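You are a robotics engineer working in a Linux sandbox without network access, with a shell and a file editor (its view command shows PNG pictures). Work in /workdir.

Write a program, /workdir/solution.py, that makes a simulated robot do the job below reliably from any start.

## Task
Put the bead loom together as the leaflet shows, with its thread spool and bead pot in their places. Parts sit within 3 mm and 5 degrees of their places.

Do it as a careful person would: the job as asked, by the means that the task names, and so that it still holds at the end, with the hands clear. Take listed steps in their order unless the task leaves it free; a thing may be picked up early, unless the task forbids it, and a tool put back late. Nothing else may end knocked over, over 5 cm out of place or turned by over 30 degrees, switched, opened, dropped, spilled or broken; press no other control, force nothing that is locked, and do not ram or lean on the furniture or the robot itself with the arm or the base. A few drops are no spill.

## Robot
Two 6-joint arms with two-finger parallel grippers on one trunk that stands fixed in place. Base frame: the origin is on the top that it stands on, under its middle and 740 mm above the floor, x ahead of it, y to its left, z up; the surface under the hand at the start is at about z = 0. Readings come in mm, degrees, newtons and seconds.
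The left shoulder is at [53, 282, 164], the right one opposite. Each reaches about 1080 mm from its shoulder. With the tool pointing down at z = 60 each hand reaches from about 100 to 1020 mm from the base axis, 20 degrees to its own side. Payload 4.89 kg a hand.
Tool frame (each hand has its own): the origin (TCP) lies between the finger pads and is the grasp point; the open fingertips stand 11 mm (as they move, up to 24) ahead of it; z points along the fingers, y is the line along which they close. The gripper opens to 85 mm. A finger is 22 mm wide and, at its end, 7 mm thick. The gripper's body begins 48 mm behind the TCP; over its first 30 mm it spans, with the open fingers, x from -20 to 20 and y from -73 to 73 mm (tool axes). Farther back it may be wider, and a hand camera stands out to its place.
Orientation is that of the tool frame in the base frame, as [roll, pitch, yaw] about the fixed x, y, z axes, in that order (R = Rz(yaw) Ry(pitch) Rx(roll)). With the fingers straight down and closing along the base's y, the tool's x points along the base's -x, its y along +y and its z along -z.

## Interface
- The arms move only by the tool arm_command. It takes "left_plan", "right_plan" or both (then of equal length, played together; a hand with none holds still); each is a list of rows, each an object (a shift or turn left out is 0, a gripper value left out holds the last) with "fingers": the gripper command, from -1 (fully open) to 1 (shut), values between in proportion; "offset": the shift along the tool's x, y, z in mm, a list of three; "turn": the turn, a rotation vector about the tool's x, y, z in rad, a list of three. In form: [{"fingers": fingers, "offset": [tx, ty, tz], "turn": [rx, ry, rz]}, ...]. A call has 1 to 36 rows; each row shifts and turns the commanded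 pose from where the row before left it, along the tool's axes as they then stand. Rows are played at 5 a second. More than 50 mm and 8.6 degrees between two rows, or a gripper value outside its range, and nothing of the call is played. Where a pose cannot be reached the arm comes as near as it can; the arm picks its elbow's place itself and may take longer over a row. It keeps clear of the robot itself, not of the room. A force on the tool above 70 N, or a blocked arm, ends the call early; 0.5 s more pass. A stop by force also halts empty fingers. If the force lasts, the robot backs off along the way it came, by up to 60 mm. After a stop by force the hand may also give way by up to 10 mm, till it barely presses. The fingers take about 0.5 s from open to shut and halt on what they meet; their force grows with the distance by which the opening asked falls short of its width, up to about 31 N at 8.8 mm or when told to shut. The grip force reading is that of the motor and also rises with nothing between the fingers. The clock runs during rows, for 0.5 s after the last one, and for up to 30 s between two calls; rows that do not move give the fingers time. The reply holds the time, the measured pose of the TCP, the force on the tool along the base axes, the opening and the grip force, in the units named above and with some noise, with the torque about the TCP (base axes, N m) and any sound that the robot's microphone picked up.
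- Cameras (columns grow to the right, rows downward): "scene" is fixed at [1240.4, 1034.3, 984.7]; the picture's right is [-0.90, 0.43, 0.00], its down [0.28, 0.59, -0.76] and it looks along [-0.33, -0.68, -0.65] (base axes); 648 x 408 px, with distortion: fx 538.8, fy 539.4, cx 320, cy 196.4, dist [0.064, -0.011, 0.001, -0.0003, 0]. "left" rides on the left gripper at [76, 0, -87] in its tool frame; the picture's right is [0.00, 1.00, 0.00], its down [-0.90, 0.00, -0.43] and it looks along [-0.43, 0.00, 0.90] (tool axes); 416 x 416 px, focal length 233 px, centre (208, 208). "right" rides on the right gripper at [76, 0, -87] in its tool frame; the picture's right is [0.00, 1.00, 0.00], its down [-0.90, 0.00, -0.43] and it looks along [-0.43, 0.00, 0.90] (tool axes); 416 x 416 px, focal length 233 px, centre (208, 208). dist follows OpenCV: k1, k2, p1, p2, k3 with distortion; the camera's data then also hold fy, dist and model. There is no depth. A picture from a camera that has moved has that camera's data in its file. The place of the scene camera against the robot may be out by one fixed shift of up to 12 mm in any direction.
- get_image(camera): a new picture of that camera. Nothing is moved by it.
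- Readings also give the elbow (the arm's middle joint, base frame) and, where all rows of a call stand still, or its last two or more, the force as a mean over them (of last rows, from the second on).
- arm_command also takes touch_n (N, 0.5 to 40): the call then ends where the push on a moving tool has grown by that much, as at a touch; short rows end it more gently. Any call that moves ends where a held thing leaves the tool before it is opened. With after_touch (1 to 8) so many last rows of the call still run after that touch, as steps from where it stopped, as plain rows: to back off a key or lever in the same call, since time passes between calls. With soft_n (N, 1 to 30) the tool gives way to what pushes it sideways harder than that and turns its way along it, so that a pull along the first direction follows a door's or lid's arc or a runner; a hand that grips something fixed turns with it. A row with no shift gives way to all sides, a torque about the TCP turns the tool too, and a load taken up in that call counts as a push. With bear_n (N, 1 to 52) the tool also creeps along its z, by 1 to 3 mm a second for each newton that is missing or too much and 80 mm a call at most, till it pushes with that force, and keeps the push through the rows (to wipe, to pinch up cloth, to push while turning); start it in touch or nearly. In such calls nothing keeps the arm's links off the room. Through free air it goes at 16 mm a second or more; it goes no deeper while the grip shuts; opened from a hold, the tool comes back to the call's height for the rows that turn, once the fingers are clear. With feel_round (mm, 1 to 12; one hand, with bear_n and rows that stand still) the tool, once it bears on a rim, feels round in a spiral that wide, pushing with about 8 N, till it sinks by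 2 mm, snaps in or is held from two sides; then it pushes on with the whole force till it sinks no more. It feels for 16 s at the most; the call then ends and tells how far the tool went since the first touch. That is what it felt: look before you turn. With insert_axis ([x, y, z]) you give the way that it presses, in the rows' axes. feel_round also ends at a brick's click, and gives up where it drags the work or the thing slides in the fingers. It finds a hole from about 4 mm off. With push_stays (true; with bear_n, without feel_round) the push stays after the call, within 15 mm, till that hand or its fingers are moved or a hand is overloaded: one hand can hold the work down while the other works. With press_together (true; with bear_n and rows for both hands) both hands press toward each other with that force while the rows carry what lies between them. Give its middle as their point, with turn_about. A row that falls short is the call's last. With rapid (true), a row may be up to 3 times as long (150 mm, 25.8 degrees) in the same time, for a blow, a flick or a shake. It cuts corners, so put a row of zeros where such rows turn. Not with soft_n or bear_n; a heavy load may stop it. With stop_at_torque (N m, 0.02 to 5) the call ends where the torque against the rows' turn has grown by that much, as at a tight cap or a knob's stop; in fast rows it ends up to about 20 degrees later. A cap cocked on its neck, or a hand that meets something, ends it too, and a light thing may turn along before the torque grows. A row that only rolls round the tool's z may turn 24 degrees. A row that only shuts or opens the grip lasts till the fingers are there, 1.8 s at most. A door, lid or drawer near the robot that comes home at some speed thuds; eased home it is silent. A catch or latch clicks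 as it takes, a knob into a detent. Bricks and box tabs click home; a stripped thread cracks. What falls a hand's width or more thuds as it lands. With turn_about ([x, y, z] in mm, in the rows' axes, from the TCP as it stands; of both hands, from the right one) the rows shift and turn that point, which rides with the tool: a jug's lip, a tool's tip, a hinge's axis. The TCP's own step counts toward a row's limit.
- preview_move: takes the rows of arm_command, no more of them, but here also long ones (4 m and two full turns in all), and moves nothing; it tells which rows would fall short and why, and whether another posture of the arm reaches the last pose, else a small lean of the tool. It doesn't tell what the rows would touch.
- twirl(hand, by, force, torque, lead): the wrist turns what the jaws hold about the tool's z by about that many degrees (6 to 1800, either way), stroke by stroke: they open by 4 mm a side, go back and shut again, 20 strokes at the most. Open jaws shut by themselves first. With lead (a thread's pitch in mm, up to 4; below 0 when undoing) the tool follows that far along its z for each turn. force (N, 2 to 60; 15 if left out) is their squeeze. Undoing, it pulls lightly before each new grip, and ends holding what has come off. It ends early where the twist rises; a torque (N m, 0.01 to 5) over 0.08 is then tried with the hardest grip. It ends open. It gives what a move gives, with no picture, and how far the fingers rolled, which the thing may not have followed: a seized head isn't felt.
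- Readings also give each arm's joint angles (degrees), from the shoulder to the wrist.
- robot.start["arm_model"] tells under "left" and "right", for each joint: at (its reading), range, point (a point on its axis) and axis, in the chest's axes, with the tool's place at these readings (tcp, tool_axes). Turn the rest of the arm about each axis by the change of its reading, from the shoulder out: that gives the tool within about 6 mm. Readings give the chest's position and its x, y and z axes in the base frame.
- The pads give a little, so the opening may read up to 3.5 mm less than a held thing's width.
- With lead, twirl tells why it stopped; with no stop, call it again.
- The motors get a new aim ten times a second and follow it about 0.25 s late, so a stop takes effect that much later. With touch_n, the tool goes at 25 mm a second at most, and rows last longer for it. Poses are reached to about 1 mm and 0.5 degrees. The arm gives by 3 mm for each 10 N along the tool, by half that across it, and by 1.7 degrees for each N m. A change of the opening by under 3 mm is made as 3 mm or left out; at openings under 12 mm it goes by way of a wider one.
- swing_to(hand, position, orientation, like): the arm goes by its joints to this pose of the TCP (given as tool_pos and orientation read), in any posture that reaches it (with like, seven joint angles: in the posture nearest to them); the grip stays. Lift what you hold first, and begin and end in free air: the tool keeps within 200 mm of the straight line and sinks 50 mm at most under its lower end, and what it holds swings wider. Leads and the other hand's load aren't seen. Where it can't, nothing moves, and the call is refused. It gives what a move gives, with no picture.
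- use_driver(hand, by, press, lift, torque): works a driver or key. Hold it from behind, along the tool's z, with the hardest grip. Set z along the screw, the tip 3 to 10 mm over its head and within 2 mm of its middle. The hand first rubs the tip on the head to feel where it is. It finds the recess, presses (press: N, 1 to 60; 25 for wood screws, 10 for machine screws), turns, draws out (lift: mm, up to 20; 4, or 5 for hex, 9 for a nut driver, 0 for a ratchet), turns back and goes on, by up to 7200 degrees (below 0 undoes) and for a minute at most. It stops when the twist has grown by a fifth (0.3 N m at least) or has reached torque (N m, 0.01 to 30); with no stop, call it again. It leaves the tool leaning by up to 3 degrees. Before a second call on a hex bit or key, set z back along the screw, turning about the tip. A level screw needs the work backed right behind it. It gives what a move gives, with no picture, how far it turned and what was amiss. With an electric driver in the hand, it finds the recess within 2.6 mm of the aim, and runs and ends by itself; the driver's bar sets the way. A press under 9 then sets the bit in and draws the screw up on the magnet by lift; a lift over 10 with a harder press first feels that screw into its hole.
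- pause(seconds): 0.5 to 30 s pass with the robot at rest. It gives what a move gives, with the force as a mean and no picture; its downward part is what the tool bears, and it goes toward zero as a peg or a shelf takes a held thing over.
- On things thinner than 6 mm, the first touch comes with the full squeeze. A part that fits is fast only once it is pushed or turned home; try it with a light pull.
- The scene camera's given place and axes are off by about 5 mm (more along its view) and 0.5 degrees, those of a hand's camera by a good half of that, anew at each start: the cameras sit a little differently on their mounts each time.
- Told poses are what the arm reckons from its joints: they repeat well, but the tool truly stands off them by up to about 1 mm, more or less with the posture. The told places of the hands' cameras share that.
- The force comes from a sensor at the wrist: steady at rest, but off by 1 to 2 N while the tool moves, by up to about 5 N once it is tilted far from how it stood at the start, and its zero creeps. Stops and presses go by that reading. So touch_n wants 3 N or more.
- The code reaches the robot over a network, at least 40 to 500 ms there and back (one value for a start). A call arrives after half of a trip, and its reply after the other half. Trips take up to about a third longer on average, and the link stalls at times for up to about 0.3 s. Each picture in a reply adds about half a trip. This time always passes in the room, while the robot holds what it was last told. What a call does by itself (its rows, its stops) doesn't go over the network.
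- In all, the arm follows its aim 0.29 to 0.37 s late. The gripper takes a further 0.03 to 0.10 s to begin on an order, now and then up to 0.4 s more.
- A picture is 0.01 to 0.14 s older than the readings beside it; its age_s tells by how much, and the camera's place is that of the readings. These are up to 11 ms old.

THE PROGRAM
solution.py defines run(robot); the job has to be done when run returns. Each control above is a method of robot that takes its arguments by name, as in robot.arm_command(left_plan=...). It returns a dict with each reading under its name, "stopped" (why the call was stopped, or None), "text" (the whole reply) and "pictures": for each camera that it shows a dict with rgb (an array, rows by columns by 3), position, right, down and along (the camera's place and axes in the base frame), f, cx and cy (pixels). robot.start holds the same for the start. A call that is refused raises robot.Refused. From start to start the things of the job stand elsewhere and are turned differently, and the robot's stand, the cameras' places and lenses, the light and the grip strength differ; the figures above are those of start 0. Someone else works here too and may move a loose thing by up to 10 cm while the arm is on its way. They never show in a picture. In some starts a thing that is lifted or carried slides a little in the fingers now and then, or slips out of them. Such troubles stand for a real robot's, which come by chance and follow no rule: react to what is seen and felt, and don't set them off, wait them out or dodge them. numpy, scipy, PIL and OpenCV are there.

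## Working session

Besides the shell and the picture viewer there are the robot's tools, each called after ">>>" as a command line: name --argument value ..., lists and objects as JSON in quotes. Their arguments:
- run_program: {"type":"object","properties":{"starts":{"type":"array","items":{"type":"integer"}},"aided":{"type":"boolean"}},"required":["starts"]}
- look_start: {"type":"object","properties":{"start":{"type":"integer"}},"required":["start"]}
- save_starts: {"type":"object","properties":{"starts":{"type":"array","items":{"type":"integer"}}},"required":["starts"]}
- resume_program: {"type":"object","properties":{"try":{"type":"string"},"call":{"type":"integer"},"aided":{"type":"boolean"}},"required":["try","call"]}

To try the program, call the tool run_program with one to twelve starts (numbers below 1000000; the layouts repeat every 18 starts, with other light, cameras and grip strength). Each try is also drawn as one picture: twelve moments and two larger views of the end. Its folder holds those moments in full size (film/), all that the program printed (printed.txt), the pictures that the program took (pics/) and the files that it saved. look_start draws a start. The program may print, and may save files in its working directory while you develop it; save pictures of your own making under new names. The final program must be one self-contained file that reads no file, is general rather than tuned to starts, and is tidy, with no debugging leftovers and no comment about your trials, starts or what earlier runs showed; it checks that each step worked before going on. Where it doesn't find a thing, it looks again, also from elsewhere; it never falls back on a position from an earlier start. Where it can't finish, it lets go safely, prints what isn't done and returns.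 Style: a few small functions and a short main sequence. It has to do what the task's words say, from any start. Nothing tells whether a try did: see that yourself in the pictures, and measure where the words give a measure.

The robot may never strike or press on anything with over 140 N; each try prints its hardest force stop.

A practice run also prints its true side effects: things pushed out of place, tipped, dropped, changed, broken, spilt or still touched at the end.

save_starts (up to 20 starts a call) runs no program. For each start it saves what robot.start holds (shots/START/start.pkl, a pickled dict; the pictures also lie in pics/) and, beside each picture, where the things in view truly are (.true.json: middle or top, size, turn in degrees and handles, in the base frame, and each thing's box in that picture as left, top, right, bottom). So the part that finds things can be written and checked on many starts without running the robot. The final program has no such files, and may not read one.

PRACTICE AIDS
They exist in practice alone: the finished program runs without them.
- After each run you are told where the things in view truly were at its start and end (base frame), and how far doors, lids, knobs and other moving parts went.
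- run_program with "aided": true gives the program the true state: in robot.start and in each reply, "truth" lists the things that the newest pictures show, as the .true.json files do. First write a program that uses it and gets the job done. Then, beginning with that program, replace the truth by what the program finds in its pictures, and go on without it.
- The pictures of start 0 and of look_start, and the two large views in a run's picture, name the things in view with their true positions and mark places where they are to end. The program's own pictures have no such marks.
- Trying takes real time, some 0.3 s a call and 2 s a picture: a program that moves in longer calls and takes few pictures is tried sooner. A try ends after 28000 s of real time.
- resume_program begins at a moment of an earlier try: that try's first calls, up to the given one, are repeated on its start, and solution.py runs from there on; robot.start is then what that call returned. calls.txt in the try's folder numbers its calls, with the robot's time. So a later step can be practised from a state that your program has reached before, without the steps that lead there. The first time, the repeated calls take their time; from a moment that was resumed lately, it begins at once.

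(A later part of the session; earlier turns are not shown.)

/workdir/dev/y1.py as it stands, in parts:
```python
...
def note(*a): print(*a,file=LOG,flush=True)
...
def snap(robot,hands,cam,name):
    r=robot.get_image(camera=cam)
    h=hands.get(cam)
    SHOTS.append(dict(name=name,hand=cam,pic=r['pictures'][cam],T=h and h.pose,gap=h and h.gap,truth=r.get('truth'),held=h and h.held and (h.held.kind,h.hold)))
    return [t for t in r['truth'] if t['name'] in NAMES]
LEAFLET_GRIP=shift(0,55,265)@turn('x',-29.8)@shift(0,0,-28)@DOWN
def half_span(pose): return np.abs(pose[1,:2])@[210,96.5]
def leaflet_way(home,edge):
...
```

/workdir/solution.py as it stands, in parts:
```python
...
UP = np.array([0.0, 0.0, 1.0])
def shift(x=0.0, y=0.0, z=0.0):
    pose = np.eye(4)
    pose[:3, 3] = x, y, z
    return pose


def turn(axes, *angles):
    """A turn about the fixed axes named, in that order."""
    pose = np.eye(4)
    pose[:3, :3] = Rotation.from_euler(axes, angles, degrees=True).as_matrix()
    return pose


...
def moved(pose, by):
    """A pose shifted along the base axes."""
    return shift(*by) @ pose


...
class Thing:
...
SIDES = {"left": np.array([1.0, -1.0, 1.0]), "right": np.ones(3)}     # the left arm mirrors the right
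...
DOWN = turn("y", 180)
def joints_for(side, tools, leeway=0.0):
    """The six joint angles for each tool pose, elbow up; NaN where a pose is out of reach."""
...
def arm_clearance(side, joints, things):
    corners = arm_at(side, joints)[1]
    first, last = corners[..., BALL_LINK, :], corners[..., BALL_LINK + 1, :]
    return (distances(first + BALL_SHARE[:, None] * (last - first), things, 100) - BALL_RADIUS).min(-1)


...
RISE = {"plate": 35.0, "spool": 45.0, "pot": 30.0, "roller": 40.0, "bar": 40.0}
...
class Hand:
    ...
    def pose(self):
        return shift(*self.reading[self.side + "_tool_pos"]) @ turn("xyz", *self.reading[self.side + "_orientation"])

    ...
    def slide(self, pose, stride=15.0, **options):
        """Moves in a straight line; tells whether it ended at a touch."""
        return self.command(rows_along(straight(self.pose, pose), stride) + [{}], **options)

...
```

```bash
cd /workdir && cat dev/y1.py dev/dry.py dev/lib.py dev/data.py
```

```text
import pickle
np.set_printoptions(precision=2,suppress=True,linewidth=170)
LOG=open('log.txt','w')
def note(*a): print(*a,file=LOG,flush=True)
NAMES={'loom base':'base','notched side plate':'plate','wooden roller':'roller','steel warp bar':'bar','purple thread spool':'spool','orange bead pot':'pot','leaflet':'leaflet','slotted stand':'stand','roller rest':'rest'}
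def to_thing(t):
    k=NAMES[t['name']]; x,y,z=t['centre']; yaw=t['yaw']
    if k in('roller','bar'): return Thing(k,shift(x,y,z)@turn('z',yaw)@turn('x',90))
    if k=='plate': return Thing(k,shift(x,y,z-41)@turn('z',yaw+180))
    return Thing(k,shift(x,y,0)@turn('z',yaw))
SHOTS=[]
def snap(robot,hands,cam,name):
    r=robot.get_image(camera=cam)
    h=hands.get(cam)
    SHOTS.append(dict(name=name,hand=cam,pic=r['pictures'][cam],T=h and h.pose,gap=h and h.gap,truth=r.get('truth'),held=h and h.held and (h.held.kind,h.hold)))
    return [t for t in r['truth'] if t['name'] in NAMES]
LEAFLET_GRIP=shift(0,55,265)@turn('x',-29.8)@shift(0,0,-28)@DOWN
def half_span(pose): return np.abs(pose[1,:2])@[210,96.5]
def leaflet_way(home,edge):
    out=np.sign(edge)
    yaw0=np.degrees(np.arctan2(home[1,0],home[0,0])); yaw1=0 if out>0 else 180
    d=(yaw1-yaw0+180)%360-180
    way=[home]
    for s in np.linspace(0,1,10):
        R=turn('z',yaw0+s*d)
        way.append(shift(480,edge-out*(half_span(R)+8),0)@R)
    return way+[moved(way[-1],(-80,0,0))]
def carry_leaflet(hand,lf,way,things,hands):
    tools=[np.array([w@LEAFLET_GRIP@turn('z',f) for w in way]) for f in(0,180)]
    q=[np.abs(joints_for(hand.side,t)[:,5]).max() for t in tools]
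    tools=tools[int(np.nanargmin(q))]
    hand.set_gap(45)
    hand.travel(tools[0]@shift(0,0,-85),things)
    ts=[to_thing(t) for t in snap(hand.robot,hands,hand.side,'preleaflet') if t['name']=='leaflet']
    n=min(ts,key=lambda t:np.linalg.norm(t.pose[:3,3]-lf.pose[:3,3]))
    note('leaflet off',step_between(way[0],n.pose)); tools[0]=n.pose@inverse(way[0])@tools[0]; lf.pose=n.pose
    hand.slide(tools[0]@shift(0,0,-70))
    hand.slide(tools[0])
    hand.set_gap(0)
    hand.held,hand.hold=lf,inverse(hand.pose)@lf.pose
    hand.slide(moved(tools[0],55*UP),8)
    note('weight',hand.robot.pause(seconds=0.5)[hand.side+'_force'],hand.reading[hand.side+'_wrist_torque'])
    P=np.vstack([straight(a,b)[1:] for a,b in zip([hand.pose]+list(moved(tools[1:],55*UP)),moved(tools[1:],55*UP))])
    hand.command(rows_along(np.vstack([[hand.pose],P]),18)+[{}])
    hand.slide(moved(tools[-1],-4*UP),3,touch_n=5)
    note('leaflet down',hand.pose[2,3]-tools[-1][2,3],hand.gap)
    hand.held=None
    hand.set_gap(45)
    hand.slide(hand.pose@shift(0,0,-85))
def park(hand,things):
    s=SIDES[hand.side][1]
    hand.travel(shift(430,-s*330,430)@DOWN,things)
def run(robot):
    try: run_(robot)
    finally: pickle.dump(SHOTS,open('shots.pkl','wb'))
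def run_(robot):
    hands={s:Hand(robot,s) for s in SIDES}
    raw={}
    def learn(ts):
        for t in ts: raw.setdefault((t['name'],tuple(t['centre'])),t)
    for h in hands.values(): h.slide(moved(h.pose,90*UP),30)
    for c in('scene','left','right'): learn(snap(robot,hands,c,'first'+c))
    things=[to_thing(t) for t in raw.values()]
    lfs=sorted([t for t in things if t.kind=='leaflet'],key=lambda t:-t.pose[1,3])
    cy=lfs[0].pose[1,3]
    ways={}
    for h,lf,edge in zip(hands.values(),lfs,(cy+378,cy-832)):
        h.travel(shift(480,np.sign(edge)*520,430)@turn('y',15)@DOWN,things); snap(robot,hands,h.side,'strip'+h.side)
        ways[h.side]=leaflet_way(lf.pose,edge)
        carry_leaflet(h,lf,ways[h.side],things,hands)
        park(h,things)
    raw={}
    learn(snap(robot,hands,'scene','cleared'))
    for h in hands.values():
        for i,y in enumerate((400,220,40)):
            h.travel(shift(800,-SIDES[h.side][1]*y,290)@turn('y',-8)@DOWN,things); learn(snap(robot,hands,h.side,'ov%d'%i+h.side))
        park(h,things)
    note([t for t in raw.values() if t['name']=='leaflet'])
    things=lfs+[to_thing(t) for t in raw.values() if t['name']!='leaflet']
    base=[t for t in things if t.kind=='base'][0]
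    def update(thing,ts):
        c=[to_thing(t) for t in ts if NAMES[t['name']]==thing.kind]
        if c:
            n=min(c,key=lambda t:np.linalg.norm(t.pose[:3,3]-thing.pose[:3,3]))
            d=np.linalg.norm(n.pose[:3,3]-thing.pose[:3,3])
            if d>1: note('MOVED',thing.kind,n.pose[:3,3]-thing.pose[:3,3])
            thing.pose=n.pose
    active=None
    for kind,places in PLACES.items():
        parts=[t for t in things if t.kind==kind]; places=list(places)
        while parts:
            best=None
            for p in parts:
                tr=plan_transfer(p,[base.pose@q for q in places],things,best[0].cost if best else np.inf)
                if tr: best=tr,p
            if not best: note('NONE',kind); break
            tr,p=best; h=hands[tr.side]; parts.remove(p)
            place=places.pop(int(np.argmin([np.linalg.norm((base.pose@q)[:3,3]-tr.target[:3,3]) for q in places])))
            note('====',kind,tr.side,tr.cost,tr.grip.opening,tr.source[:3,3],tr.target[:3,3],(tr.source@tr.grip.tool)[:3,2],(tr.target@tr.grip.tool)[:3,2])
            if active and active is not h: park(active,things)
            active=h
            try:
                sym=inverse(p.pose)@tr.source; goal=inverse(base.pose)@tr.target
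                h.set_gap(tr.grip.opening)
                h.travel(tr.source@tr.grip.tool@shift(0,0,-BACK_OFF),things)
                update(p,snap(robot,hands,h.side,'pre'+kind))
                tool=p.pose@sym@tr.grip.tool
                h.slide(tool@shift(0,0,-40))
                h.slide(tool,5,touch_n=4)
                h.set_gap(0)
                h.held,h.hold=p,inverse(h.pose)@p.pose@sym
                h.slide(moved(h.pose,RISE[kind]*UP),6)
                h.travel(moved(tr.target,RISE[kind]*UP)@inverse(h.hold),things)
                ts=snap(robot,hands,h.side,'above'+kind); update(base,ts)
                note('held',[(to_thing(t).pose[:3,3]-p.pose[:3,3],t['tilt']) for t in ts if NAMES[t['name']]==kind and np.linalg.norm(to_thing(t).pose[:3,3]-p.pose[:3,3])<22])
                target=base.pose@goal
                entry={'plate':12,'spool':32,'pot':8,'roller':18,'bar':14}[kind]
                h.slide(moved(target,(entry+4)*UP)@inverse(h.hold),6)
                h.slide(moved(target,(entry+3)*UP)@inverse(h.hold),6)
                snap(robot,hands,h.side,'near'+kind)
                touch=h.slide(moved(target,-8*UP)@inverse(h.hold),2,touch_n=4)
                note('height',touch,p.pose[2,3]-target[2,3],h.reading[h.side+'_wrist_torque'])
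                if p.pose[2,3]-target[2,3]>3:
                    snap(robot,hands,h.side,'rim'+kind)
                    h.command([{},{}],bear_n=10,feel_round=4,insert_axis=(-h.pose[2,:3]).tolist())
                    note('height',p.pose[:3,3]-target[:3,3])
                h.held=None
                h.set_gap(tr.grip.opening)
                h.slide(h.pose@shift(0,0,-BACK_OFF),10)
                ts=snap(robot,hands,h.side,'after'+kind)
                note('after',[(t['centre'],t['yaw'],t['tilt'],t['foot_top_z']) for t in ts if NAMES[t['name']]==kind and np.linalg.norm(np.array(t['centre'][:2])-target[:2,3])<30],target[:3,3])
                update(base,ts)
            except Setback as e:
                note('SETBACK',e); h.held=None; h.set_gap(tr.grip.opening)
                h.slide(moved(h.pose,40*UP)); update(p,snap(robot,hands,'scene','lost')); note('lost at',[t for t in SHOTS[-1]['truth'] if NAMES.get(t['name'])==kind]); snap(robot,hands,h.side,'lost')
    park(active,things)
    for h in hands.values():
        h.travel(shift(740,-SIDES[h.side][1]*60,300)@turn('y',-10)@DOWN,things); snap(robot,hands,h.side,'done'+h.side); park(h,things)
    for h,lf in list(zip(hands.values(),lfs))[::-1]:
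        way=ways[h.side][::-1]
        carry_leaflet(h,lf,way,things,hands); park(h,things)
import sys,pickle,numpy as np,os,json,glob
ns={'__name__':'x'}
src=open('/workdir/solution.py').read(); os.chdir('/tmp')
exec(compile(src,'/workdir/solution.py','exec'),ns)
from scipy.spatial.transform import Rotation
st=int(sys.argv[1])%18
S=pickle.load(open(glob.glob(f'/workdir/runs/00[67]_start{st+18}/shots.pkl')[0],'rb'))
TR=list({(t['name'],tuple(t['centre'])):t for s in S for t in s['truth']}.values())
class Fake:
    def __init__(s):
        s.start=pickle.load(open(f'/workdir/shots/{st}/start.pkl','rb')); s.r=dict(s.start)
        s.T={h:ns['shift'](*s.start[h+'_tool_pos'])@ns['turn']('xyz',*s.start[h+'_orientation']) for h in('left','right')}
    def arm_command(s,**k):
        for h in s.T:
            assert len(k.get(h+'_plan',[]))<=36
            for row in k.get(h+'_plan',[]):
                st=np.r_[row.get('offset',[0,0,0]),row.get('turn',[0,0,0])]
                assert np.linalg.norm(st[:3])<50 and np.linalg.norm(st[3:])<0.15,st
                s.T[h]=s.T[h]@ns['step_pose'](st)
                if 'fingers' in row: s.r[h+'_finger_gap']=42.5*(1-row['fingers'])
                if not np.isfinite(ns['joints_for'](h,s.T[h],5)).all(): print('reach',h,s.T[h][:3,3])
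                s.r['time']+=.2
            s.r[h+'_tool_pos']=s.T[h][:3,3]; s.r[h+'_orientation']=Rotation.from_matrix(s.T[h][:3,:3]).as_euler('xyz',degrees=True)
        s.r['time']+=1; s.r['stopped']=None; s.r['text']=''
        return dict(s.r)
    def get_image(s,camera): return dict(s.r,truth=TR)
    def pause(s,seconds): return s.r
ns['run'](Fake())
import glob,pickle,os
_src=''.join(open(f).read() for f in sorted(glob.glob('/workdir/src/*.py')))
exec(compile(_src,'/workdir/solution_all.py','exec'))
open('/workdir/solution_all.py','w').write(_src)
def overlay(view,things,others=(),scale=3,crop=True,reach=3):
    im=cv2.resize(np.clip(view.rgb,0,255).astype('u1')[:,:,::-1],None,fx=scale,fy=scale,interpolation=cv2.INTER_CUBIC)
    allp=[]
    for t in things:
        e=visible_edges(t,view,others)
        if not len(e.points): continue
        P,g,off,w=match_edges(e,t.pose,view,reach)
        px=(view.project(P)+.5)*scale-.5; allp.append(px)
        for p,o,ww in zip(px,off,w):
            c=(255,0,0) if ww<0.1 else (0,255,0) if abs(o)<0.7 else (0,0,255)
            cv2.circle(im,(int(round(p[0])),int(round(p[1]))),1,c,-1)
    if crop and allp:
        a=np.vstack(allp); lo=np.maximum(a.min(0)-25,0).astype(int); hi=(a.max(0)+25).astype(int)
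        im=im[lo[1]:hi[1],lo[0]:hi[0]]
    return im
def tile(ims,out,cell=(400,400),cols=3):
    o=[]
    for im in ims:
        s=min(cell[0]/im.shape[1],cell[1]/im.shape[0])
        im=cv2.resize(im,None,fx=s,fy=s,interpolation=cv2.INTER_AREA if s<1 else cv2.INTER_LINEAR)[:cell[1],:cell[0]]
        c=np.zeros((cell[1],cell[0],3),'u1');c[:im.shape[0],:im.shape[1]]=im;o.append(c)
    while len(o)%cols:o.append(o[0]*0)
    cv2.imwrite(out,np.vstack([np.hstack(o[i:i+cols]) for i in range(0,len(o),cols)]))
from lib import *
import json
NAMES={'loom base':'base','notched side plate':'plate','wooden roller':'roller','steel warp bar':'bar','purple thread spool':'spool','orange bead pot':'pot','leaflet':'leaflet','slotted stand':'stand','roller rest':'rest'}
def to_thing(t):
    k=NAMES[t['name']]; x,y,z=t['centre']; yaw=t['yaw']
    if k in('roller','bar'): return Thing(k,shift(x,y,z)@turn('z',yaw)@turn('x',90))
    if k=='plate': return Thing(k,shift(x,y,z-41)@turn('z',yaw+180))
    return Thing(k,shift(x,y,0)@turn('z',yaw))
def load(st):
    S=pickle.load(open(glob.glob(f'/workdir/runs/00[67]_start{st}/shots.pkl')[0],'rb'))
    T={}
    for s in S:
        for t in s['truth']:
            if t['name'] in NAMES: T.setdefault((t['name'],tuple(t['centre'])),t)
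    return {s['name']:s for s in S},[to_thing(t) for t in T.values()],list(T.values())
if __name__=='__main__':
    for st in range(18,36):
        S,T,raw=load(st)
        print(st,len(S),[(t.kind,t.pose[:2,3].tolist(),r['yaw']) for t,r in zip(T,raw) if t.kind in('rest','stand')],len(T))
```

```bash
cd /workdir && ls runs/010_start4 runs/010_start4/film | head -40; cat runs/010_start4/log.txt | head -70 | cut -c1-220; cat dev/f3.py
```

```text
runs/010_start4:
calls.txt
film
film.png
log.txt
pics
printed.txt
shots.pkl
solution.py

runs/010_start4/film:
00_0s.png
01_28s.png
02_55s.png
03_73s.png
04_99s.png
05_133s.png
06_166s.png
07_214s.png
08_266s.png
09_314s.png
10_395s.png
11_485s.png
left 2.1 7 {} [527.1 191.3 436.2] 85.3 [0.8, 0.4, -0.7] None
right 4.2 7 {} [ 598.8 -301.9  362.5] 85.3 [0.0, -0.3, -0.3] None
left 7.4 11 {} [479.2 520.1 430.2] 85.3 [0.8, -0.6, -0.8] None
left 9.0 2 {} [479.3 520.  430.1] 45.2 [1.0, -0.7, -0.9] None
left 12.7 15 {} [637.9 235.3 316.4] 45.2 [0.3, -0.7, -1.0] None
left 15.0 8 {} [604.4 234.9 256.3] 45.2 [0.3, -0.7, -1.5] None
left 16.5 2 {} [604.7 234.8 256.6] 2.9 [2.0, -1.1, -1.1] None
left 19.0 9 {} [603.9 234.8 300.7] 2.9 [0.3, -1.0, -4.7] None
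weight [0.6, -0.7, -4.4] [0.14, 0.01, -0.06]
left 28.0 44 {} [422.  495.  301.7] 2.9 [0.8, -0.1, -4.2] None
left 30.3 44 {} [400.7 558.3 301.3] 2.9 [-0.5, 0.2, -3.9] None
left 32.6 8 {} [399.7 558.9 266.1] 2.9 [-0.2, 0.0, 5.7] None
left 33.8 9 {'touch_n': 4} [399.7 558.8 266.3] 2.9 [1.5, 0.7, -1.9] stopped in row 3 (left hand): the force on the tool changed by as much as was asked; the commanded pose now lies on the row's line, as far along as the 
left 35.3 2 {} [399.6 558.7 266.4] 44.7 [1.1, 0.2, -0.4] None
left 37.6 8 {} [399.3 593.6 327.1] 44.7 [1.2, 0.1, -0.6] None
left 40.3 10 {} [430.2 329.7 430.5] 44.7 [0.5, 0.1, -0.1] None
right 42.8 9 {} [ 479.8 -520.4  430. ] 85.3 [0.6, -0.1, -0.4] None
right 44.4 2 {} [ 479.8 -520.3  430. ] 45.2 [0.8, -0.1, -0.3] None
right 48.2 15 {} [ 455.5 -283.4  317.1] 45.2 [-2.1, -1.2, 0.4] None
right 50.5 8 {} [ 489.4 -274.1  256.2] 45.2 [-2.6, -0.5, 0.5] None
right 52.0 2 {} [ 489.4 -274.1  255.8] 2.9 [-2.6, -0.6, 0.5] None
right 54.5 9 {} [ 488.7 -273.6  301. ] 2.9 [-2.4, -0.5, -2.7] None
weight [-2.3, -0.6, -2.7] [0.04, -0.15, -0.06]
right 63.3 35 {} [ 401.8 -540.1  301.4] 15.6 [5.9, 6.2, -5.3] None
right 65.6 8 {} [ 399.6 -547.2  270.5] 20.8 [5.0, 1.8, 11.6] None
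right 66.9 12 {'touch_n': 4} [ 399.1 -547.4  270.2] 2.9 [-3.0, -1.0, -4.6] stopped in row 4 (right hand): the force on the tool changed by as much as was asked; the commanded pose now lies on the row's line, as far along
right 68.2 2 {} [ 399.5 -547.2  270.2] 44.7 [-2.4, -1.2, -1.1] None
right 70.5 8 {} [ 399.2 -582.2  330.7] 44.7 [-2.4, -1.0, -0.7] None
right 73.2 10 {} [ 430.8 -329.6  430. ] 44.7 [0.5, -0.7, -0.6] None
left 76.2 11 {} [720.1 250.  329.6] 44.7 [0.0, 0.5, 0.4] None
left 79.2 11 {} [429.3 330.8 428.6] 44.7 [0.3, 0.0, 0.0] None
right 82.1 11 {} [ 719.7 -250.2  330.1] 44.7 [-0.6, -0.4, -0.1] None
right 85.1 11 {} [ 429.9 -329.2  430.7] 44.7 [0.3, -0.2, -0.3] None
[{'name': 'leaflet', 'centre': [413.0, -499.0, 133.0], 'size': [420.0, 193.0, 265.0], 'yaw': 178.0, 'tilt': 0, 'foot_top_z': [0.0, 265.0]}, {'name': 'leaflet', 'centre': [400.0, 503.0, 133.0], 'size': [420.0, 193.0, 265.
==== plate right 0.3 26 [ 934. -385.    5.] [ 833. -127.    6.] [-0. -0. -1.] [-0.  0. -1.]
right 86.7 2 {} [ 430.  -329.2  430.6] 26.0 [0.3, -0.3, -0.2] None
right 92.2 24 {} [ 920.7 -390.2  129.6] 26.0 [-0.3, -0.5, 0.0] None
right 94.0 5 {} [ 920.1 -389.8  114.1] 26.0 [0.1, -0.5, -0.2] None
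right 97.1 12 {'touch_n': 4} [ 920.  -390.1   73.1] 26.0 [0.1, -0.5, -0.3] None
right 98.6 2 {} [ 920.  -390.1   73.2] 12.0 [-0.1, -0.4, 0.0] None
right 101.1 9 {} [ 919.7 -390.1  107.8] 12.0 [0.0, -0.2, -0.8] None
right 103.2 7 {} [ 887.3 -385.8  209.9] 12.0 [0.0, -0.4, -0.7] None
right 111.1 49 {} [ 843.3 -176.5  171.1] 12.0 [0.5, -0.5, -0.6] None
right 114.4 49 {} [ 818.2 -115.2  158.3] 12.0 [0.1, -0.8, -0.8] None
right 116.1 5 {} [ 832.9 -111.8  108.5] 12.0 [0.2, -0.1, -0.2] None
held truth [{'name': 'notched side plate', 'centre': [834.0, -127.0, 78.0], 'size': [60.0, 12.0, 82.0], 'yaw': -90.0, 'tilt': 2, 'foot_top_z': [35.0, 120.0]}] thought [ 833.64 -127.17   40.41]
right 118.1 6 {} [ 832.3 -112.6   92.4] 12.0 [0.1, -0.4, -0.7] None
right 119.2 2 {} [ 832.2 -112.4   91.3] 12.0 [0.0, -0.5, -0.5] None
right 120.7 16 {'touch_n': 4} [ 832.5 -112.2   90.5] 12.0 [0.5, -0.8, 0.2] stopped in row 4 (right hand): the force on the tool changed by as much as was asked; the commanded pose now lies on the row's line, as far along
height True 16.198724303719246 [0.15, 0.05, 0.01]
right 125.8 2 {'bear_n': 10, 'feel_round': 4, 'insert_axis': [0.00523596383141958, 0.005235892058123137, 0.9999725846827561]} [ 832.4 -111.1   79.4] 12.0 [0.8, -0.2, 1.6] stopped in row 2 (right hand): it sank and bears 
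['chest position: [0.0, 0.1, 164.1]', 'chest axes: [[1.0, 0.0, 0.0], [0.0, 1.0, 0.0], [0.0, 0.0, 1.0]]', 'stopped in row 2 (right hand): it sank and bears again, or is held from two sides; the commanded pose is now the m
height [ 0.13 -2.19  5.98]
right 127.1 2 {} [ 832.3 -111.2   79. ] 26.0 [0.5, -0.3, -0.2] None
right 129.7 9 {} [ 831.6 -108.8  134.2] 26.0 [0.1, -0.4, -0.2] None
after [([833.0, -127.0, 49.0], -90.0, 0, [8.0, 90.0])] [ 833. -127.    6.]
==== plate right 1.2211162480588036 26 [ 920. -341.    5.] [833.  97.   6.] [ 0.17  0.05 -0.98] [-0.    0.17 -0.98]
right 131.0 2 {} [ 831.6 -108.8  134.2] 26.0 [0.3, -0.4, -0.3] None
right 132.8 5 {} [ 816.2 -112.9  184.1] 26.0 [0.4, -0.3, -0.2] None
right 140.7 36 {} [ 879.8 -347.5  175.1] 26.0 [-0.6, -0.5, -0.4] None
right 142.4 5 {} [ 893.5 -349.2  127.4] 26.0 [-0.7, -0.5, 0.2] None
right 144.2 5 {} [ 897.4 -348.9  112.9] 26.0 [-0.8, -0.8, 0.0] None
right 147.3 12 {'touch_n': 4} [ 903.8 -345.3   72.4] 26.0 [-0.4, -0.7, -0.1] None
right 148.6 2 {} [ 903.8 -345.3   72.8] 12.0 [-0.8, -0.6, 0.9] None
right 151.1 9 {} [ 904.  -345.9  107.2] 12.0 [0.0, -0.6, -0.8] None
right 153.2 7 {} [ 874.  -343.2  202.7] 12.0 [-0.1, -0.4, -0.6] None
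right 157.3 17 {} [817.   74.9 164.1] 12.0 [-0.2, -0.9, -0.9] None
right 159.0 5 {} [830.9  80.3 109.4] 12.0 [-0.5, -0.6, -0.7] None
held truth [{'name': 'notched side plate', 'centre': [831.0, 97.0, 83.0], 'size': [60.0, 12.0, 82.0], 'yaw': 90.0, 'tilt': 0, 'foot_top_z': [41.0, 124.0]}] thought [831.82  97.39  41.69]
right 161.0 6 {} [832.   80.3  91.6] 12.0 [-0.8, -0.7, -0.7] None
import sys,time; sys.path.insert(0,'/workdir/dev')
from data import *
np.set_printoptions(precision=1,suppress=True,linewidth=170)
def tilt(T): return np.degrees(np.arccos(-T[2,2]))
keep=sys.argv[1]
for st in map(int,sys.argv[2:]):
    S,T,raw=load(st)
    cy=[t.pose[1,3] for t in T if t.kind=='leaflet' and t.pose[1,3]>0][0]
    T=[t for t in T if t.kind!='leaflet']+[Thing('leaflet',shift(x,y)@turn('z',a)) for x,y,a in eval(keep)]
    base=[t for t in T if t.kind=='base'][0]
    out=[];t0=time.time()
    for kind,places in PLACES.items():
        parts=[t for t in T if t.kind==kind]; places=[base.pose@p for p in places]
        while places:
            best=None
            for p in parts:
                tr=plan_transfer(p,places,T,best[0].cost if best else np.inf)
                if tr: best=(tr,p)
            if not best:
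                def one(pose,p):
                    o=[t for t in T if t is not p]
                    for s in SIDES:
                        g=GripCosts(s,kind,pose,o)
                        if join(g,g): return '+'
                    return '-'
                out.append(f'{kind}:NONE'+''.join(f'{one(p.pose,p)}({p.pose[0,3]:.0f},{p.pose[1,3]:.0f})' for p in parts)+'>'+''.join(f'{one(p,parts[0])}({p[0,3]:.0f},{p[1,3]:.0f})' for p in places))
                for p,pl in zip(parts,places): p.pose=pl
                break
            tr,p=best
            a,b=tr.source@tr.grip.tool,tr.target@tr.grip.tool
            if tr.cost>3+3*(kind=='bar') or tr.grip.width==60: out.append(f'{kind[:3]}{tr.side[0]}{tr.cost:.0f}({tilt(a):.0f},{tilt(b):.0f}{"E" if tr.grip.width==60 else ""})')
            i=np.argmin([np.linalg.norm(q[:3,3]-tr.target[:3,3]) for q in places])
            p.pose=places.pop(i); parts.remove(p)
    print(st,f'{time.time()-t0:.0f}s',' '.join(out),flush=True)
```

View /workdir/start0/pics/000_scene.png

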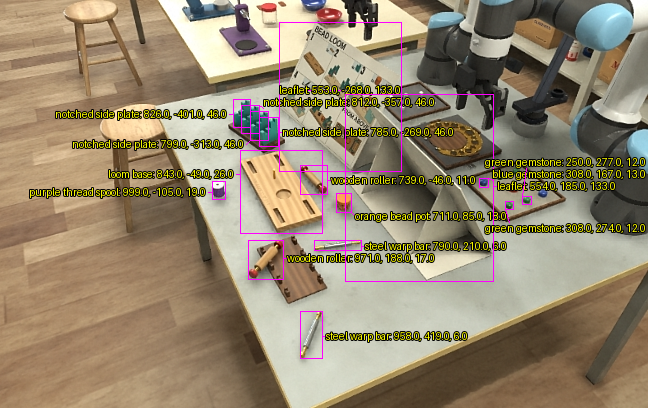

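```bash
cd /workdir && python3 - <<'E'
s=open('dev/y1.py').read()
old=s[s.index("def leaflet_way"):s.index("def carry_leaflet")]
new='''def leaflet_way(side,home,edge):
    out=np.sign(edge)
    yaw0=np.degrees(np.arctan2(home[1,0],home[0,0])); yaw1=0 if out>0 else 180
    d=(yaw1-yaw0+180)%360-180
    way=[home]
    for s in np.linspace(0,1,10):
        R=turn('z',yaw0+s*d)
        way.append(shift(480,edge-out*(half_span(R)+8-(46 if out>0 else 0)),0)@R)
    for x in range(380,481,10):
        end=moved(way[-1],(x-480,0,0))
        room=max(np.nan_to_num(arm_clearance(side,joints_for(side,moved(end,z*UP)@LEAFLET_GRIP@turn('z',f),20)[None],[Thing('leaflet',moved(end,z*UP))])[0]) for f in(0,180) for z in(0,))
        if room>45: break
    note('park',side,end[:3,3],room)
    return way+[end]
'''
s=s.replace(old,new).replace("leaflet_way(lf.pose,edge)","leaflet_way(h.side,lf.pose,edge)")
s=s.replace("""    for h in hands.values(): h.slide(moved(h.pose,90*UP),30)
""","""    for h in hands.values():
        h.slide(moved(h.pose,(450-h.pose[2,3])*UP),30); h.slide(shift(450,-SIDES[h.side][1]*260,450)@DOWN,30)
""")
s=s.replace("""                h.slide(moved(h.pose,RISE[kind]*UP),6)
""","""                h.slide(moved(h.pose,RISE[kind]*UP),6)
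                snap(robot,hands,h.side,'lifted'+kind)
""")
open('dev/y1.py','w').write(s)
E
cat src/*.py dev/y1.py > solution.py; export OMP_NUM_THREADS=1; for i in 0 1 2 3; do python3 dev/dry.py $i | tail -3; grep -E "park|NONE|SETBACK" /tmp/log.txt; done
```

```text
park left [380.  504.5   0. ] 60.99997005693817
park right [ 380.  -542.5    0. ] 60.99997005693811
park left [380.  504.5   0. ] 60.99997005693817
park right [ 380.  -542.5    0. ] 60.99997005693811
park left [380.  554.5   0. ] 60.99997005693811
park right [ 380.  -492.5    0. ] 60.999970056938224
park left [380.  504.5   0. ] 60.99997005693817
park right [ 380.  -542.5    0. ] 60.99997005693811
```

```bash
cd /workdir && sed -i "s#os.chdir('/tmp')#os.makedirs('/tmp/dry'+sys.argv[1],exist_ok=True); os.chdir('/tmp/dry'+sys.argv[1])#" dev/dry.py; export OMP_NUM_THREADS=1; seq 4 17 | xargs -P2 -I{} sh -c 'python3 dev/dry.py {} 2>&1 | tail -2; echo {} $(grep -E "park|NONE|SETBACK" /tmp/dry{}/log.txt | cut -c1-48)'
```

```text
4 park left [380. 554.5 0. ] 60.99997005693811 park right [ 380. -492.5 0. ] 60.99997005693
5 park left [380. 604.5 0. ] 60.999970056938054 park right [ 410. -442.5 0. ] 47.84057317080
6 park left [390. 454.5 0. ] 46.03585451189605 park right [ 380. -592.5 0. ] 60.99997005693
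7 park left [390. 454.5 0. ] 46.03585451189605 park right [ 380. -592.5 0. ] 60.99997005693
8 park left [380. 604.5 0. ] 60.999970056938054 park right [ 410. -442.5 0. ] 47.84057317080
9 park left [380. 554.5 0. ] 60.99997005693811 park right [ 380. -492.5 0. ] 60.99997005693
10 park left [380. 504.5 0. ] 60.99997005693817 park right [ 380. -542.5 0. ] 60.99997005693
11 park left [390. 454.5 0. ] 46.03585451189605 park right [ 380. -592.5 0. ] 60.99997005693
12 park left [380. 604.5 0. ] 60.999970056938054 park right [ 410. -442.5 0. ] 47.84057317080
13 park left [380. 554.5 0. ] 60.99997005693811 park right [ 380. -492.5 0. ] 60.99997005693
14 park left [380. 604.5 0. ] 60.999970056938054 park right [ 410. -442.5 0. ] 47.84057317080
15 park left [390. 454.5 0. ] 46.03585451189605 park right [ 380. -592.5 0. ] 60.99997005693
16 park left [380. 554.5 0. ] 60.99997005693811 park right [ 380. -492.5 0. ] 60.99997005693
17 park left [380. 554.5 0. ] 60.99997005693811 park right [ 380. -492.5 0. ] 60.99997005693
```

```bash
cd /workdir && python3 - <<'E'
s=open('dev/y1.py').read()
s=s.replace("room=max(np.nan_to_num(arm_clearance(side,joints_for(side,moved(end,z*UP)@LEAFLET_GRIP@turn('z',f),20)[None],[Thing('leaflet',moved(end,z*UP))])[0]) for f in(0,180) for z in(0,))",
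"room=min(max(np.nan_to_num(arm_clearance(side,joints_for(side,moved(end,z*UP)@LEAFLET_GRIP@turn('z',f),20)[None],[Thing('leaflet',moved(end,z*UP))])[0]) for f in(0,180)) for z in(0,55))")
open('dev/y1.py','w').write(s)
E
cat src/*.py dev/y1.py > solution.py; export OMP_NUM_THREADS=1; echo 5 6 14 4 | tr ' ' '\n' | xargs -P2 -I{} sh -c 'python3 dev/dry.py {} 2>&1 | tail -2; echo {} $(grep -E "park|NONE|SETBACK" /tmp/dry{}/log.txt | cut -c1-48)'
```

```text
5 park left [380. 604.5 0. ] 60.999970056938054 park right [ 440. -442.5 0. ] 48.39304472754
6 park left [440. 454.5 0. ] 53.32840079637468 park right [ 380. -592.5 0. ] 60.99997005693
14 park left [380. 604.5 0. ] 60.999970056938054 park right [ 440. -442.5 0. ] 48.39304472754
4 park left [380. 554.5 0. ] 60.99997005693811 park right [ 390. -492.5 0. ] 45.31316696663
```

>>> run_program --starts '[36,37,38,39,41,42]' --aided true

```text
start 36: the program ran to its end; ended at 738 s after 301 calls; force stops 0; side effects: none; picture: runs/011_start36/film.png
truly, at the start (base frame, mm): loom base middle [843.0, -49.0, 26.0], turned 89.0 degrees; notched side plate middle [826.0, -401.0, 46.0], turned 17.0 degrees; notched side plate middle [812.0, -357.0, 46.0], turned 17.0 degrees; notched side plate middle [799.0, -313.0, 46.0], turned 17.0 degrees; notched side plate middle [785.0, -269.0, 46.0], turned 17.0 degrees; wooden roller middle [971.0, 188.0, 17.0], turned 125.0 degrees; steel warp bar middle [958.0, 419.0, 6.0], turned -44.0 degrees; wooden roller middle [739.0, -46.0, 11.0], turned -175.0 degrees; steel warp bar middle [790.0, 210.0, 6.0], turned -104.0 degrees; purple thread spool middle [999.0, -105.0, 19.0], turned -143.0 degrees; orange bead pot middle [711.0, 85.0, 18.0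], turned 65.0 degrees; leaflet middle [554.0, 185.0, 133.0], turned -90.0 degrees; leaflet middle [553.0, -268.0, 133.0], turned 98.0 degrees; blue gemstone middle [308.0, 167.0, 13.0], turned -90.0 degrees; green gemstone middle [308.0, 274.0, 12.0], turned -90.0 degrees; slotted stand middle [806.0, -335.0, 8.0], turned 107.0 degrees
truly, at the end (base frame, mm): loom base middle [834.0, -56.0, 26.0], turned 87.0 degrees; notched side plate middle [869.0, -170.0, 49.0], turned -93.0 degrees; notched side plate middle [785.0, -165.0, 49.0], turned -93.0 degrees; notched side plate middle [798.0, 59.0, 49.0], turned 87.0 degrees; notched side plate middle [882.0, 54.0, 49.0], turned 87.0 degrees; wooden roller middle [827.0, -182.0, 56.0], turned 87.0 degrees; steel warp bar middle [829.0, -151.0, 83.0], turned -93.0 degrees; wooden roller middle [685.0, 30.0, 12.0], turned 170.0 degrees; steel warp bar middle [839.0, 40.0, 83.0], turned -93.0 degrees; purple thread spool middle [831.0, -91.0, 39.0], turned 102.0 degrees; orange bead pot middle [836.0, -20.0, 30.0], turned -57.0 degrees; leaflet middle [553.0, -268.0, 133.0], turned 98.0 degrees; leaflet middle [554.0, 184.0, 133.0], turned -90.0 degrees; white gemstone middle [305.0, -343.0, 12.0], turned -90.0 degrees; green gemstone middle [308.0, 274.0, 12.0], turned -90.0 degrees; white gemstone middle [305.0, -268.0, 12.0], turned -90.0 degrees

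start 37: the program ran to its end; ended at 715 s after 302 calls; force stops 0; side effects: none; picture: runs/011_start37/film.png
truly, at the start (base frame, mm): loom base middle [772.0, 48.0, 26.0], turned -92.0 degrees; notched side plate middle [858.0, -290.0, 46.0], turned -11.0 degrees; notched side plate middle [866.0, -244.0, 46.0], turned -11.0 degrees; notched side plate middle [874.0, -199.0, 46.0], turned -11.0 degrees; notched side plate middle [883.0, -154.0, 46.0], turned -11.0 degrees; wooden roller middle [1028.0, 185.0, 11.0], turned 165.0 degrees; steel warp bar middle [915.0, 81.0, 6.0], turned 176.0 degrees; wooden roller middle [924.0, 238.0, 22.0], turned 89.0 degrees; steel warp bar middle [919.0, 380.0, 8.0], turned 46.0 degrees; purple thread spool middle [768.0, -259.0, 19.0], turned -132.0 degrees; orange bead pot middle [722.0, 256.0, 18.0], turned -24.0 degrees; leaflet middle [554.0, 185.0, 133.0], turned -90.0 degrees; jump ring wire spool middle [400.0, -770.0, 75.0], turned -180.0 degrees; green gemstone middle [308.0, 274.0, 12.0], turned -90.0 degrees; blue gemstone middle [308.0, 167.0, 13.0], turned -90.0 degrees; green gemstone middle [250.0, 277.0, 12.0], turned -90.0 degrees
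truly, at the end (base frame, mm): loom base middle [769.0, 48.0, 26.0], turned -93.0 degrees; notched side plate middle [721.0, -62.0, 49.0], turned -93.0 degrees; notched side plate middle [805.0, -66.0, 49.0], turned -93.0 degrees; notched side plate middle [733.0, 162.0, 49.0], turned 87.0 degrees; notched side plate middle [817.0, 157.0, 49.0], turned 87.0 degrees; wooden roller middle [762.0, -78.0, 56.0], turned 87.0 degrees; steel warp bar middle [765.0, -47.0, 83.0], turned -93.0 degrees; wooden roller middle [776.0, 174.0, 56.0], turned 87.0 degrees; steel warp bar middle [774.0, 143.0, 83.0], turned -93.0 degrees; purple thread spool middle [771.0, 83.0, 39.0], turned 55.0 degrees; orange bead pot middle [767.0, 12.0, 30.0], turned -93.0 degrees; leaflet middle [570.0, -305.0, 133.0], turned 85.0 degrees; leaflet middle [556.0, 186.0, 133.0], turned -90.0 degrees; white gemstone middle [305.0, -343.0, 12.0], turned -90.0 degrees; green gemstone middle [308.0, 274.0, 12.0], turned -90.0 degrees; white gemstone middle [305.0, -268.0, 12.0], turned -90.0 degrees

start 38: the program ran to its end; ended at 663 s after 303 calls; force stops 0; side effects: none; picture: runs/011_start38/film.png
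truly, at the start (base frame, mm): loom base middle [870.0, 12.0, 26.0], turned 95.0 degrees; notched side plate middle [778.0, -358.0, 46.0], turned -23.0 degrees; notched side plate middle [796.0, -316.0, 46.0], turned -23.0 degrees; notched side plate middle [814.0, -273.0, 46.0], turned -23.0 degrees; notched side plate middle [831.0, -231.0, 46.0], turned -23.0 degrees; wooden roller middle [1016.0, 76.0, 11.0], turned 13.0 degrees; steel warp bar middle [682.0, 211.0, 6.0], turned -167.0 degrees; wooden roller middle [722.0, 72.0, 11.0], turned 26.0 degrees; steel warp bar middle [848.0, 190.0, 6.0], turned 75.0 degrees; purple thread spool middle [930.0, -363.0, 19.0], turned 145.0 degrees; orange bead pot middle [746.0, 256.0, 18.0], turned -80.0 degrees; leaflet middle [575.0, -221.0, 133.0], turned 93.0 degrees; leaflet middle [554.0, 235.0, 133.0], turned -90.0 degrees; slotted stand middle [805.0, -295.0, 8.0], turned 67.0 degrees; roller rest middle [904.0, 308.0, 12.0], turned 97.0 degrees
truly, at the end (base frame, mm): loom base middle [870.0, 12.0, 26.0], turned 95.0 degrees; notched side plate middle [838.0, -104.0, 49.0], turned -85.0 degrees; notched side plate middle [922.0, -96.0, 49.0], turned -85.0 degrees; notched side plate middle [902.0, 127.0, 49.0], turned 95.0 degrees; notched side plate middle [819.0, 120.0, 49.0], turned 95.0 degrees; wooden roller middle [881.0, -114.0, 56.0], turned 95.0 degrees; steel warp bar middle [862.0, 107.0, 83.0], turned -85.0 degrees; wooden roller middle [859.0, 137.0, 56.0], turned 95.0 degrees; steel warp bar middle [878.0, -83.0, 83.0], turned 95.0 degrees; purple thread spool middle [873.0, -24.0, 39.0], turned -100.0 degrees; orange bead pot middle [868.0, 48.0, 30.0], turned 50.0 degrees; leaflet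 middle [555.0, 234.0, 133.0], turned -90.0 degrees; leaflet middle [575.0, -222.0, 133.0], turned 93.0 degrees; green gemstone middle [308.0, 324.0, 12.0], turned -90.0 degrees; white gemstone middle [305.0, -293.0, 12.0], turned -90.0 degrees; blue gemstone middle [308.0, 217.0, 13.0], turned -90.0 degrees

start 39: the program ran to its end; ended at 605 s after 295 calls; force stops 0; side effects: none; picture: runs/011_start39/film.png
truly, at the start (base frame, mm): loom base middle [843.0, -47.0, 26.0], turned 90.0 degrees; notched side plate middle [980.0, -391.0, 46.0], turned 34.0 degrees; notched side plate middle [955.0, -353.0, 46.0], turned 34.0 degrees; notched side plate middle [929.0, -315.0, 46.0], turned 34.0 degrees; notched side plate middle [903.0, -277.0, 46.0], turned 34.0 degrees; wooden roller middle [997.0, -39.0, 11.0], turned -103.0 degrees; steel warp bar middle [911.0, 202.0, 12.0], turned -176.0 degrees; wooden roller middle [747.0, 311.0, 11.0], turned -171.0 degrees; steel warp bar middle [939.0, 412.0, 6.0], turned 59.0 degrees; purple thread spool middle [764.0, -273.0, 19.0], turned -132.0 degrees; orange bead pot middle [769.0, 172.0, 18.0], turned 142.0 degrees; jump ring wire spool middle [400.0, -770.0, 75.0], turned 180.0 degrees; red sorting dish middle [270.0, -910.0, 76.0], turned 180.0 degrees; white gemstone middle [305.0, -343.0, 12.0], turned -90.0 degrees; white gemstone middle [250.0, -332.0, 12.0], turned -90.0 degrees
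truly, at the end (base frame, mm): loom base middle [837.0, -44.0, 26.0], turned 90.0 degrees; notched side plate middle [879.0, 68.0, 49.0], turned 90.0 degrees; notched side plate middle [795.0, 68.0, 49.0], turned 90.0 degrees; notched side plate middle [879.0, -156.0, 49.0], turned -90.0 degrees; notched side plate middle [795.0, -156.0, 49.0], turned -90.0 degrees; wooden roller middle [838.0, -170.0, 56.0], turned -90.0 degrees; steel warp bar middle [838.0, 52.0, 83.0], turned -90.0 degrees; wooden roller middle [745.0, 401.0, 12.0], turned -171.0 degrees; steel warp bar middle [837.0, -140.0, 83.0], turned 90.0 degrees; purple thread spool middle [837.0, -80.0, 39.0], turned -120.0 degrees; orange bead pot middle [837.0, -8.0, 30.0], turned -30.0 degrees; leaflet middle [548.0, -265.0, 133.0], turned 96.0 degrees; leaflet middle [554.0, 185.0, 133.0], turned -90.0 degrees; white gemstone middle [305.0, -343.0, 12.0], turned -90.0 degrees; green gemstone middle [308.0, 274.0, 12.0], turned -90.0 degrees; white gemstone middle [305.0, -268.0, 12.0], turned -90.0 degrees

start 41: the program crashed; ended at 520 s after 264 calls; force stops 0; side effects: jc leaflet was pushed out of place; picture: runs/011_start41/film.png
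truly, at the start (base frame, mm): loom base middle [826.0, 49.0, 26.0], turned 100.0 degrees; notched side plate middle [857.0, -327.0, 46.0], turned 9.0 degrees; notched side plate middle [850.0, -282.0, 46.0], turned 9.0 degrees; notched side plate middle [843.0, -236.0, 46.0], turned 9.0 degrees; notched side plate middle [835.0, -191.0, 46.0], turned 9.0 degrees; wooden roller middle [984.0, 34.0, 11.0], turned 44.0 degrees; steel warp bar middle [991.0, 285.0, 6.0], turned -38.0 degrees; wooden roller middle [930.0, 551.0, 12.0], turned 104.0 degrees; steel warp bar middle [824.0, 463.0, 6.0], turned -24.0 degrees; purple thread spool middle [699.0, 36.0, 19.0], turned 159.0 degrees; orange bead pot middle [833.0, 327.0, 18.0], turned -25.0 degrees; leaflet middle [554.0, 285.0, 133.0], turned -90.0 degrees; leaflet middle [527.0, -200.0, 133.0], turned 87.0 degrees; blue gemstone middle [308.0, 267.0, 13.0], turned -90.0 degrees; green gemstone middle [308.0, 374.0, 12.0], turned -90.0 degrees; red gemstone middle [250.0, 322.0, 14.0], turned -90.0 degrees
truly, at the end (base frame, mm): loom base middle [822.0, 50.0, 26.0], turned 101.0 degrees; notched side plate middle [842.0, 168.0, 49.0], turned 101.0 degrees; notched side plate middle [803.0, -68.0, 49.0], turned -79.0 degrees; notched side plate middle [760.0, 152.0, 49.0], turned 101.0 degrees; notched side plate middle [885.0, -52.0, 49.0], turned -79.0 degrees; wooden roller middle [999.0, 49.0, 12.0], turned -136.0 degrees; steel warp bar middle [840.0, -44.0, 83.0], turned -79.0 degrees; wooden roller middle [799.0, 174.0, 56.0], turned 101.0 degrees; steel warp bar middle [804.0, 144.0, 83.0], turned -79.0 degrees; purple thread spool middle [829.0, 15.0, 39.0], turned 87.0 degrees; orange bead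 pot middle [815.0, 85.0, 30.0], turned 101.0 degrees; leaflet middle [474.0, -266.0, 47.0], turned 152.0 degrees; small stone tray middle [229.0, -165.0, 6.0], turned -97.0 degrees; white gemstone middle [173.0, -178.0, 12.0], turned -96.0 degrees; jump ring wire spool middle [400.0, -670.0, 75.0], turned 180.0 degrees; green gemstone middle [308.0, 374.0, 12.0], turned -90.0 degrees
Traceback (most recent call last):
  File "solution.py", line 799, in run
    try: run_(robot)
         ~~~~^^^^^^^
  File "solution.py", line 888, in run_
    carry_leaflet(h,lf,way,things,hands); park(h,things)
    ~~~~~~~~~~~~~^^^^^^^^^^^^^^^^^^^^^^^
  File "solution.py", line 789, in carry_leaflet
    hand.command(rows_along(np.vstack([[hand.pose],P]),18)+[{}])
    ~~~~~~~~~~~~^^^^^^^^^^^^^^^^^^^^^^^^^^^^^^^^^^^^^^^^^^^^^^^^
  File "solution.py", line 712, in command
    raise Setback(f"the {self.side} arm {stop}")
<run_path>.Setback: the right arm stopped in row 34 (right hand): the held thing left the tool; the commanded pose is now the measured one

start 42: the program ran to its end; ended at 641 s after 276 calls; force stops 0; side effects: none; picture: runs/011_start42/film.png
truly, at the start (base frame, mm): loom base middle [834.0, -77.0, 26.0], turned 79.0 degrees; notched side plate middle [811.0, -447.0, 46.0], turned 4.0 degrees; notched side plate middle [807.0, -401.0, 46.0], turned 4.0 degrees; notched side plate middle [803.0, -355.0, 46.0], turned 4.0 degrees; notched side plate middle [800.0, -309.0, 46.0], turned 4.0 degrees; wooden roller middle [979.0, -69.0, 11.0], turned -156.0 degrees; steel warp bar middle [752.0, 262.0, 6.0], turned -159.0 degrees; wooden roller middle [1001.0, 51.0, 11.0], turned -64.0 degrees; steel warp bar middle [887.0, 334.0,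 6.0], turned -98.0 degrees; purple thread spool middle [841.0, -562.0, 19.0], turned 11.0 degrees; orange bead pot middle [824.0, 201.0, 18.0], turned -111.0 degrees; leaflet middle [554.0, 135.0, 133.0], turned -90.0 degrees; leaflet middle [540.0, -339.0, 133.0], turned 86.0 degrees; green gemstone middle [308.0, 224.0, 12.0], turned -90.0 degrees; blue gemstone middle [308.0, 117.0, 13.0], turned -90.0 degrees; green gemstone middle [250.0, 227.0, 12.0], turned -90.0 degrees
truly, at the end (base frame, mm): loom base middle [830.0, -82.0, 26.0], turned 79.0 degrees; notched side plate middle [850.0, -201.0, 49.0], turned -101.0 degrees; notched side plate middle [767.0, -184.0, 49.0], turned -101.0 degrees; notched side plate middle [811.0, 36.0, 49.0], turned 79.0 degrees; notched side plate middle [893.0, 20.0, 49.0], turned 79.0 degrees; wooden roller middle [805.0, -206.0, 56.0], turned 79.0 degrees; steel warp bar middle [752.0, 262.0, 6.0], turned -157.0 degrees; wooden roller middle [1001.0, 51.0, 11.0], turned -64.0 degrees; steel warp bar middle [812.0, -176.0, 83.0], turned 79.0 degrees; purple thread spool middle [824.0, -118.0, 39.0], turned 64.0 degrees; orange bead pot middle [837.0, -47.0, 30.0], turned 124.0 degrees; leaflet middle [540.0, -339.0, 133.0], turned 86.0 degrees; leaflet middle [552.0, 136.0, 133.0], turned -90.0 degrees; white gemstone middle [305.0, -318.0, 12.0], turned -90.0 degrees; white gemstone middle [305.0, -393.0, 12.0], turned -90.0 degrees; green gemstone middle [308.0, 224.0, 12.0], turned -90.0 degrees
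```

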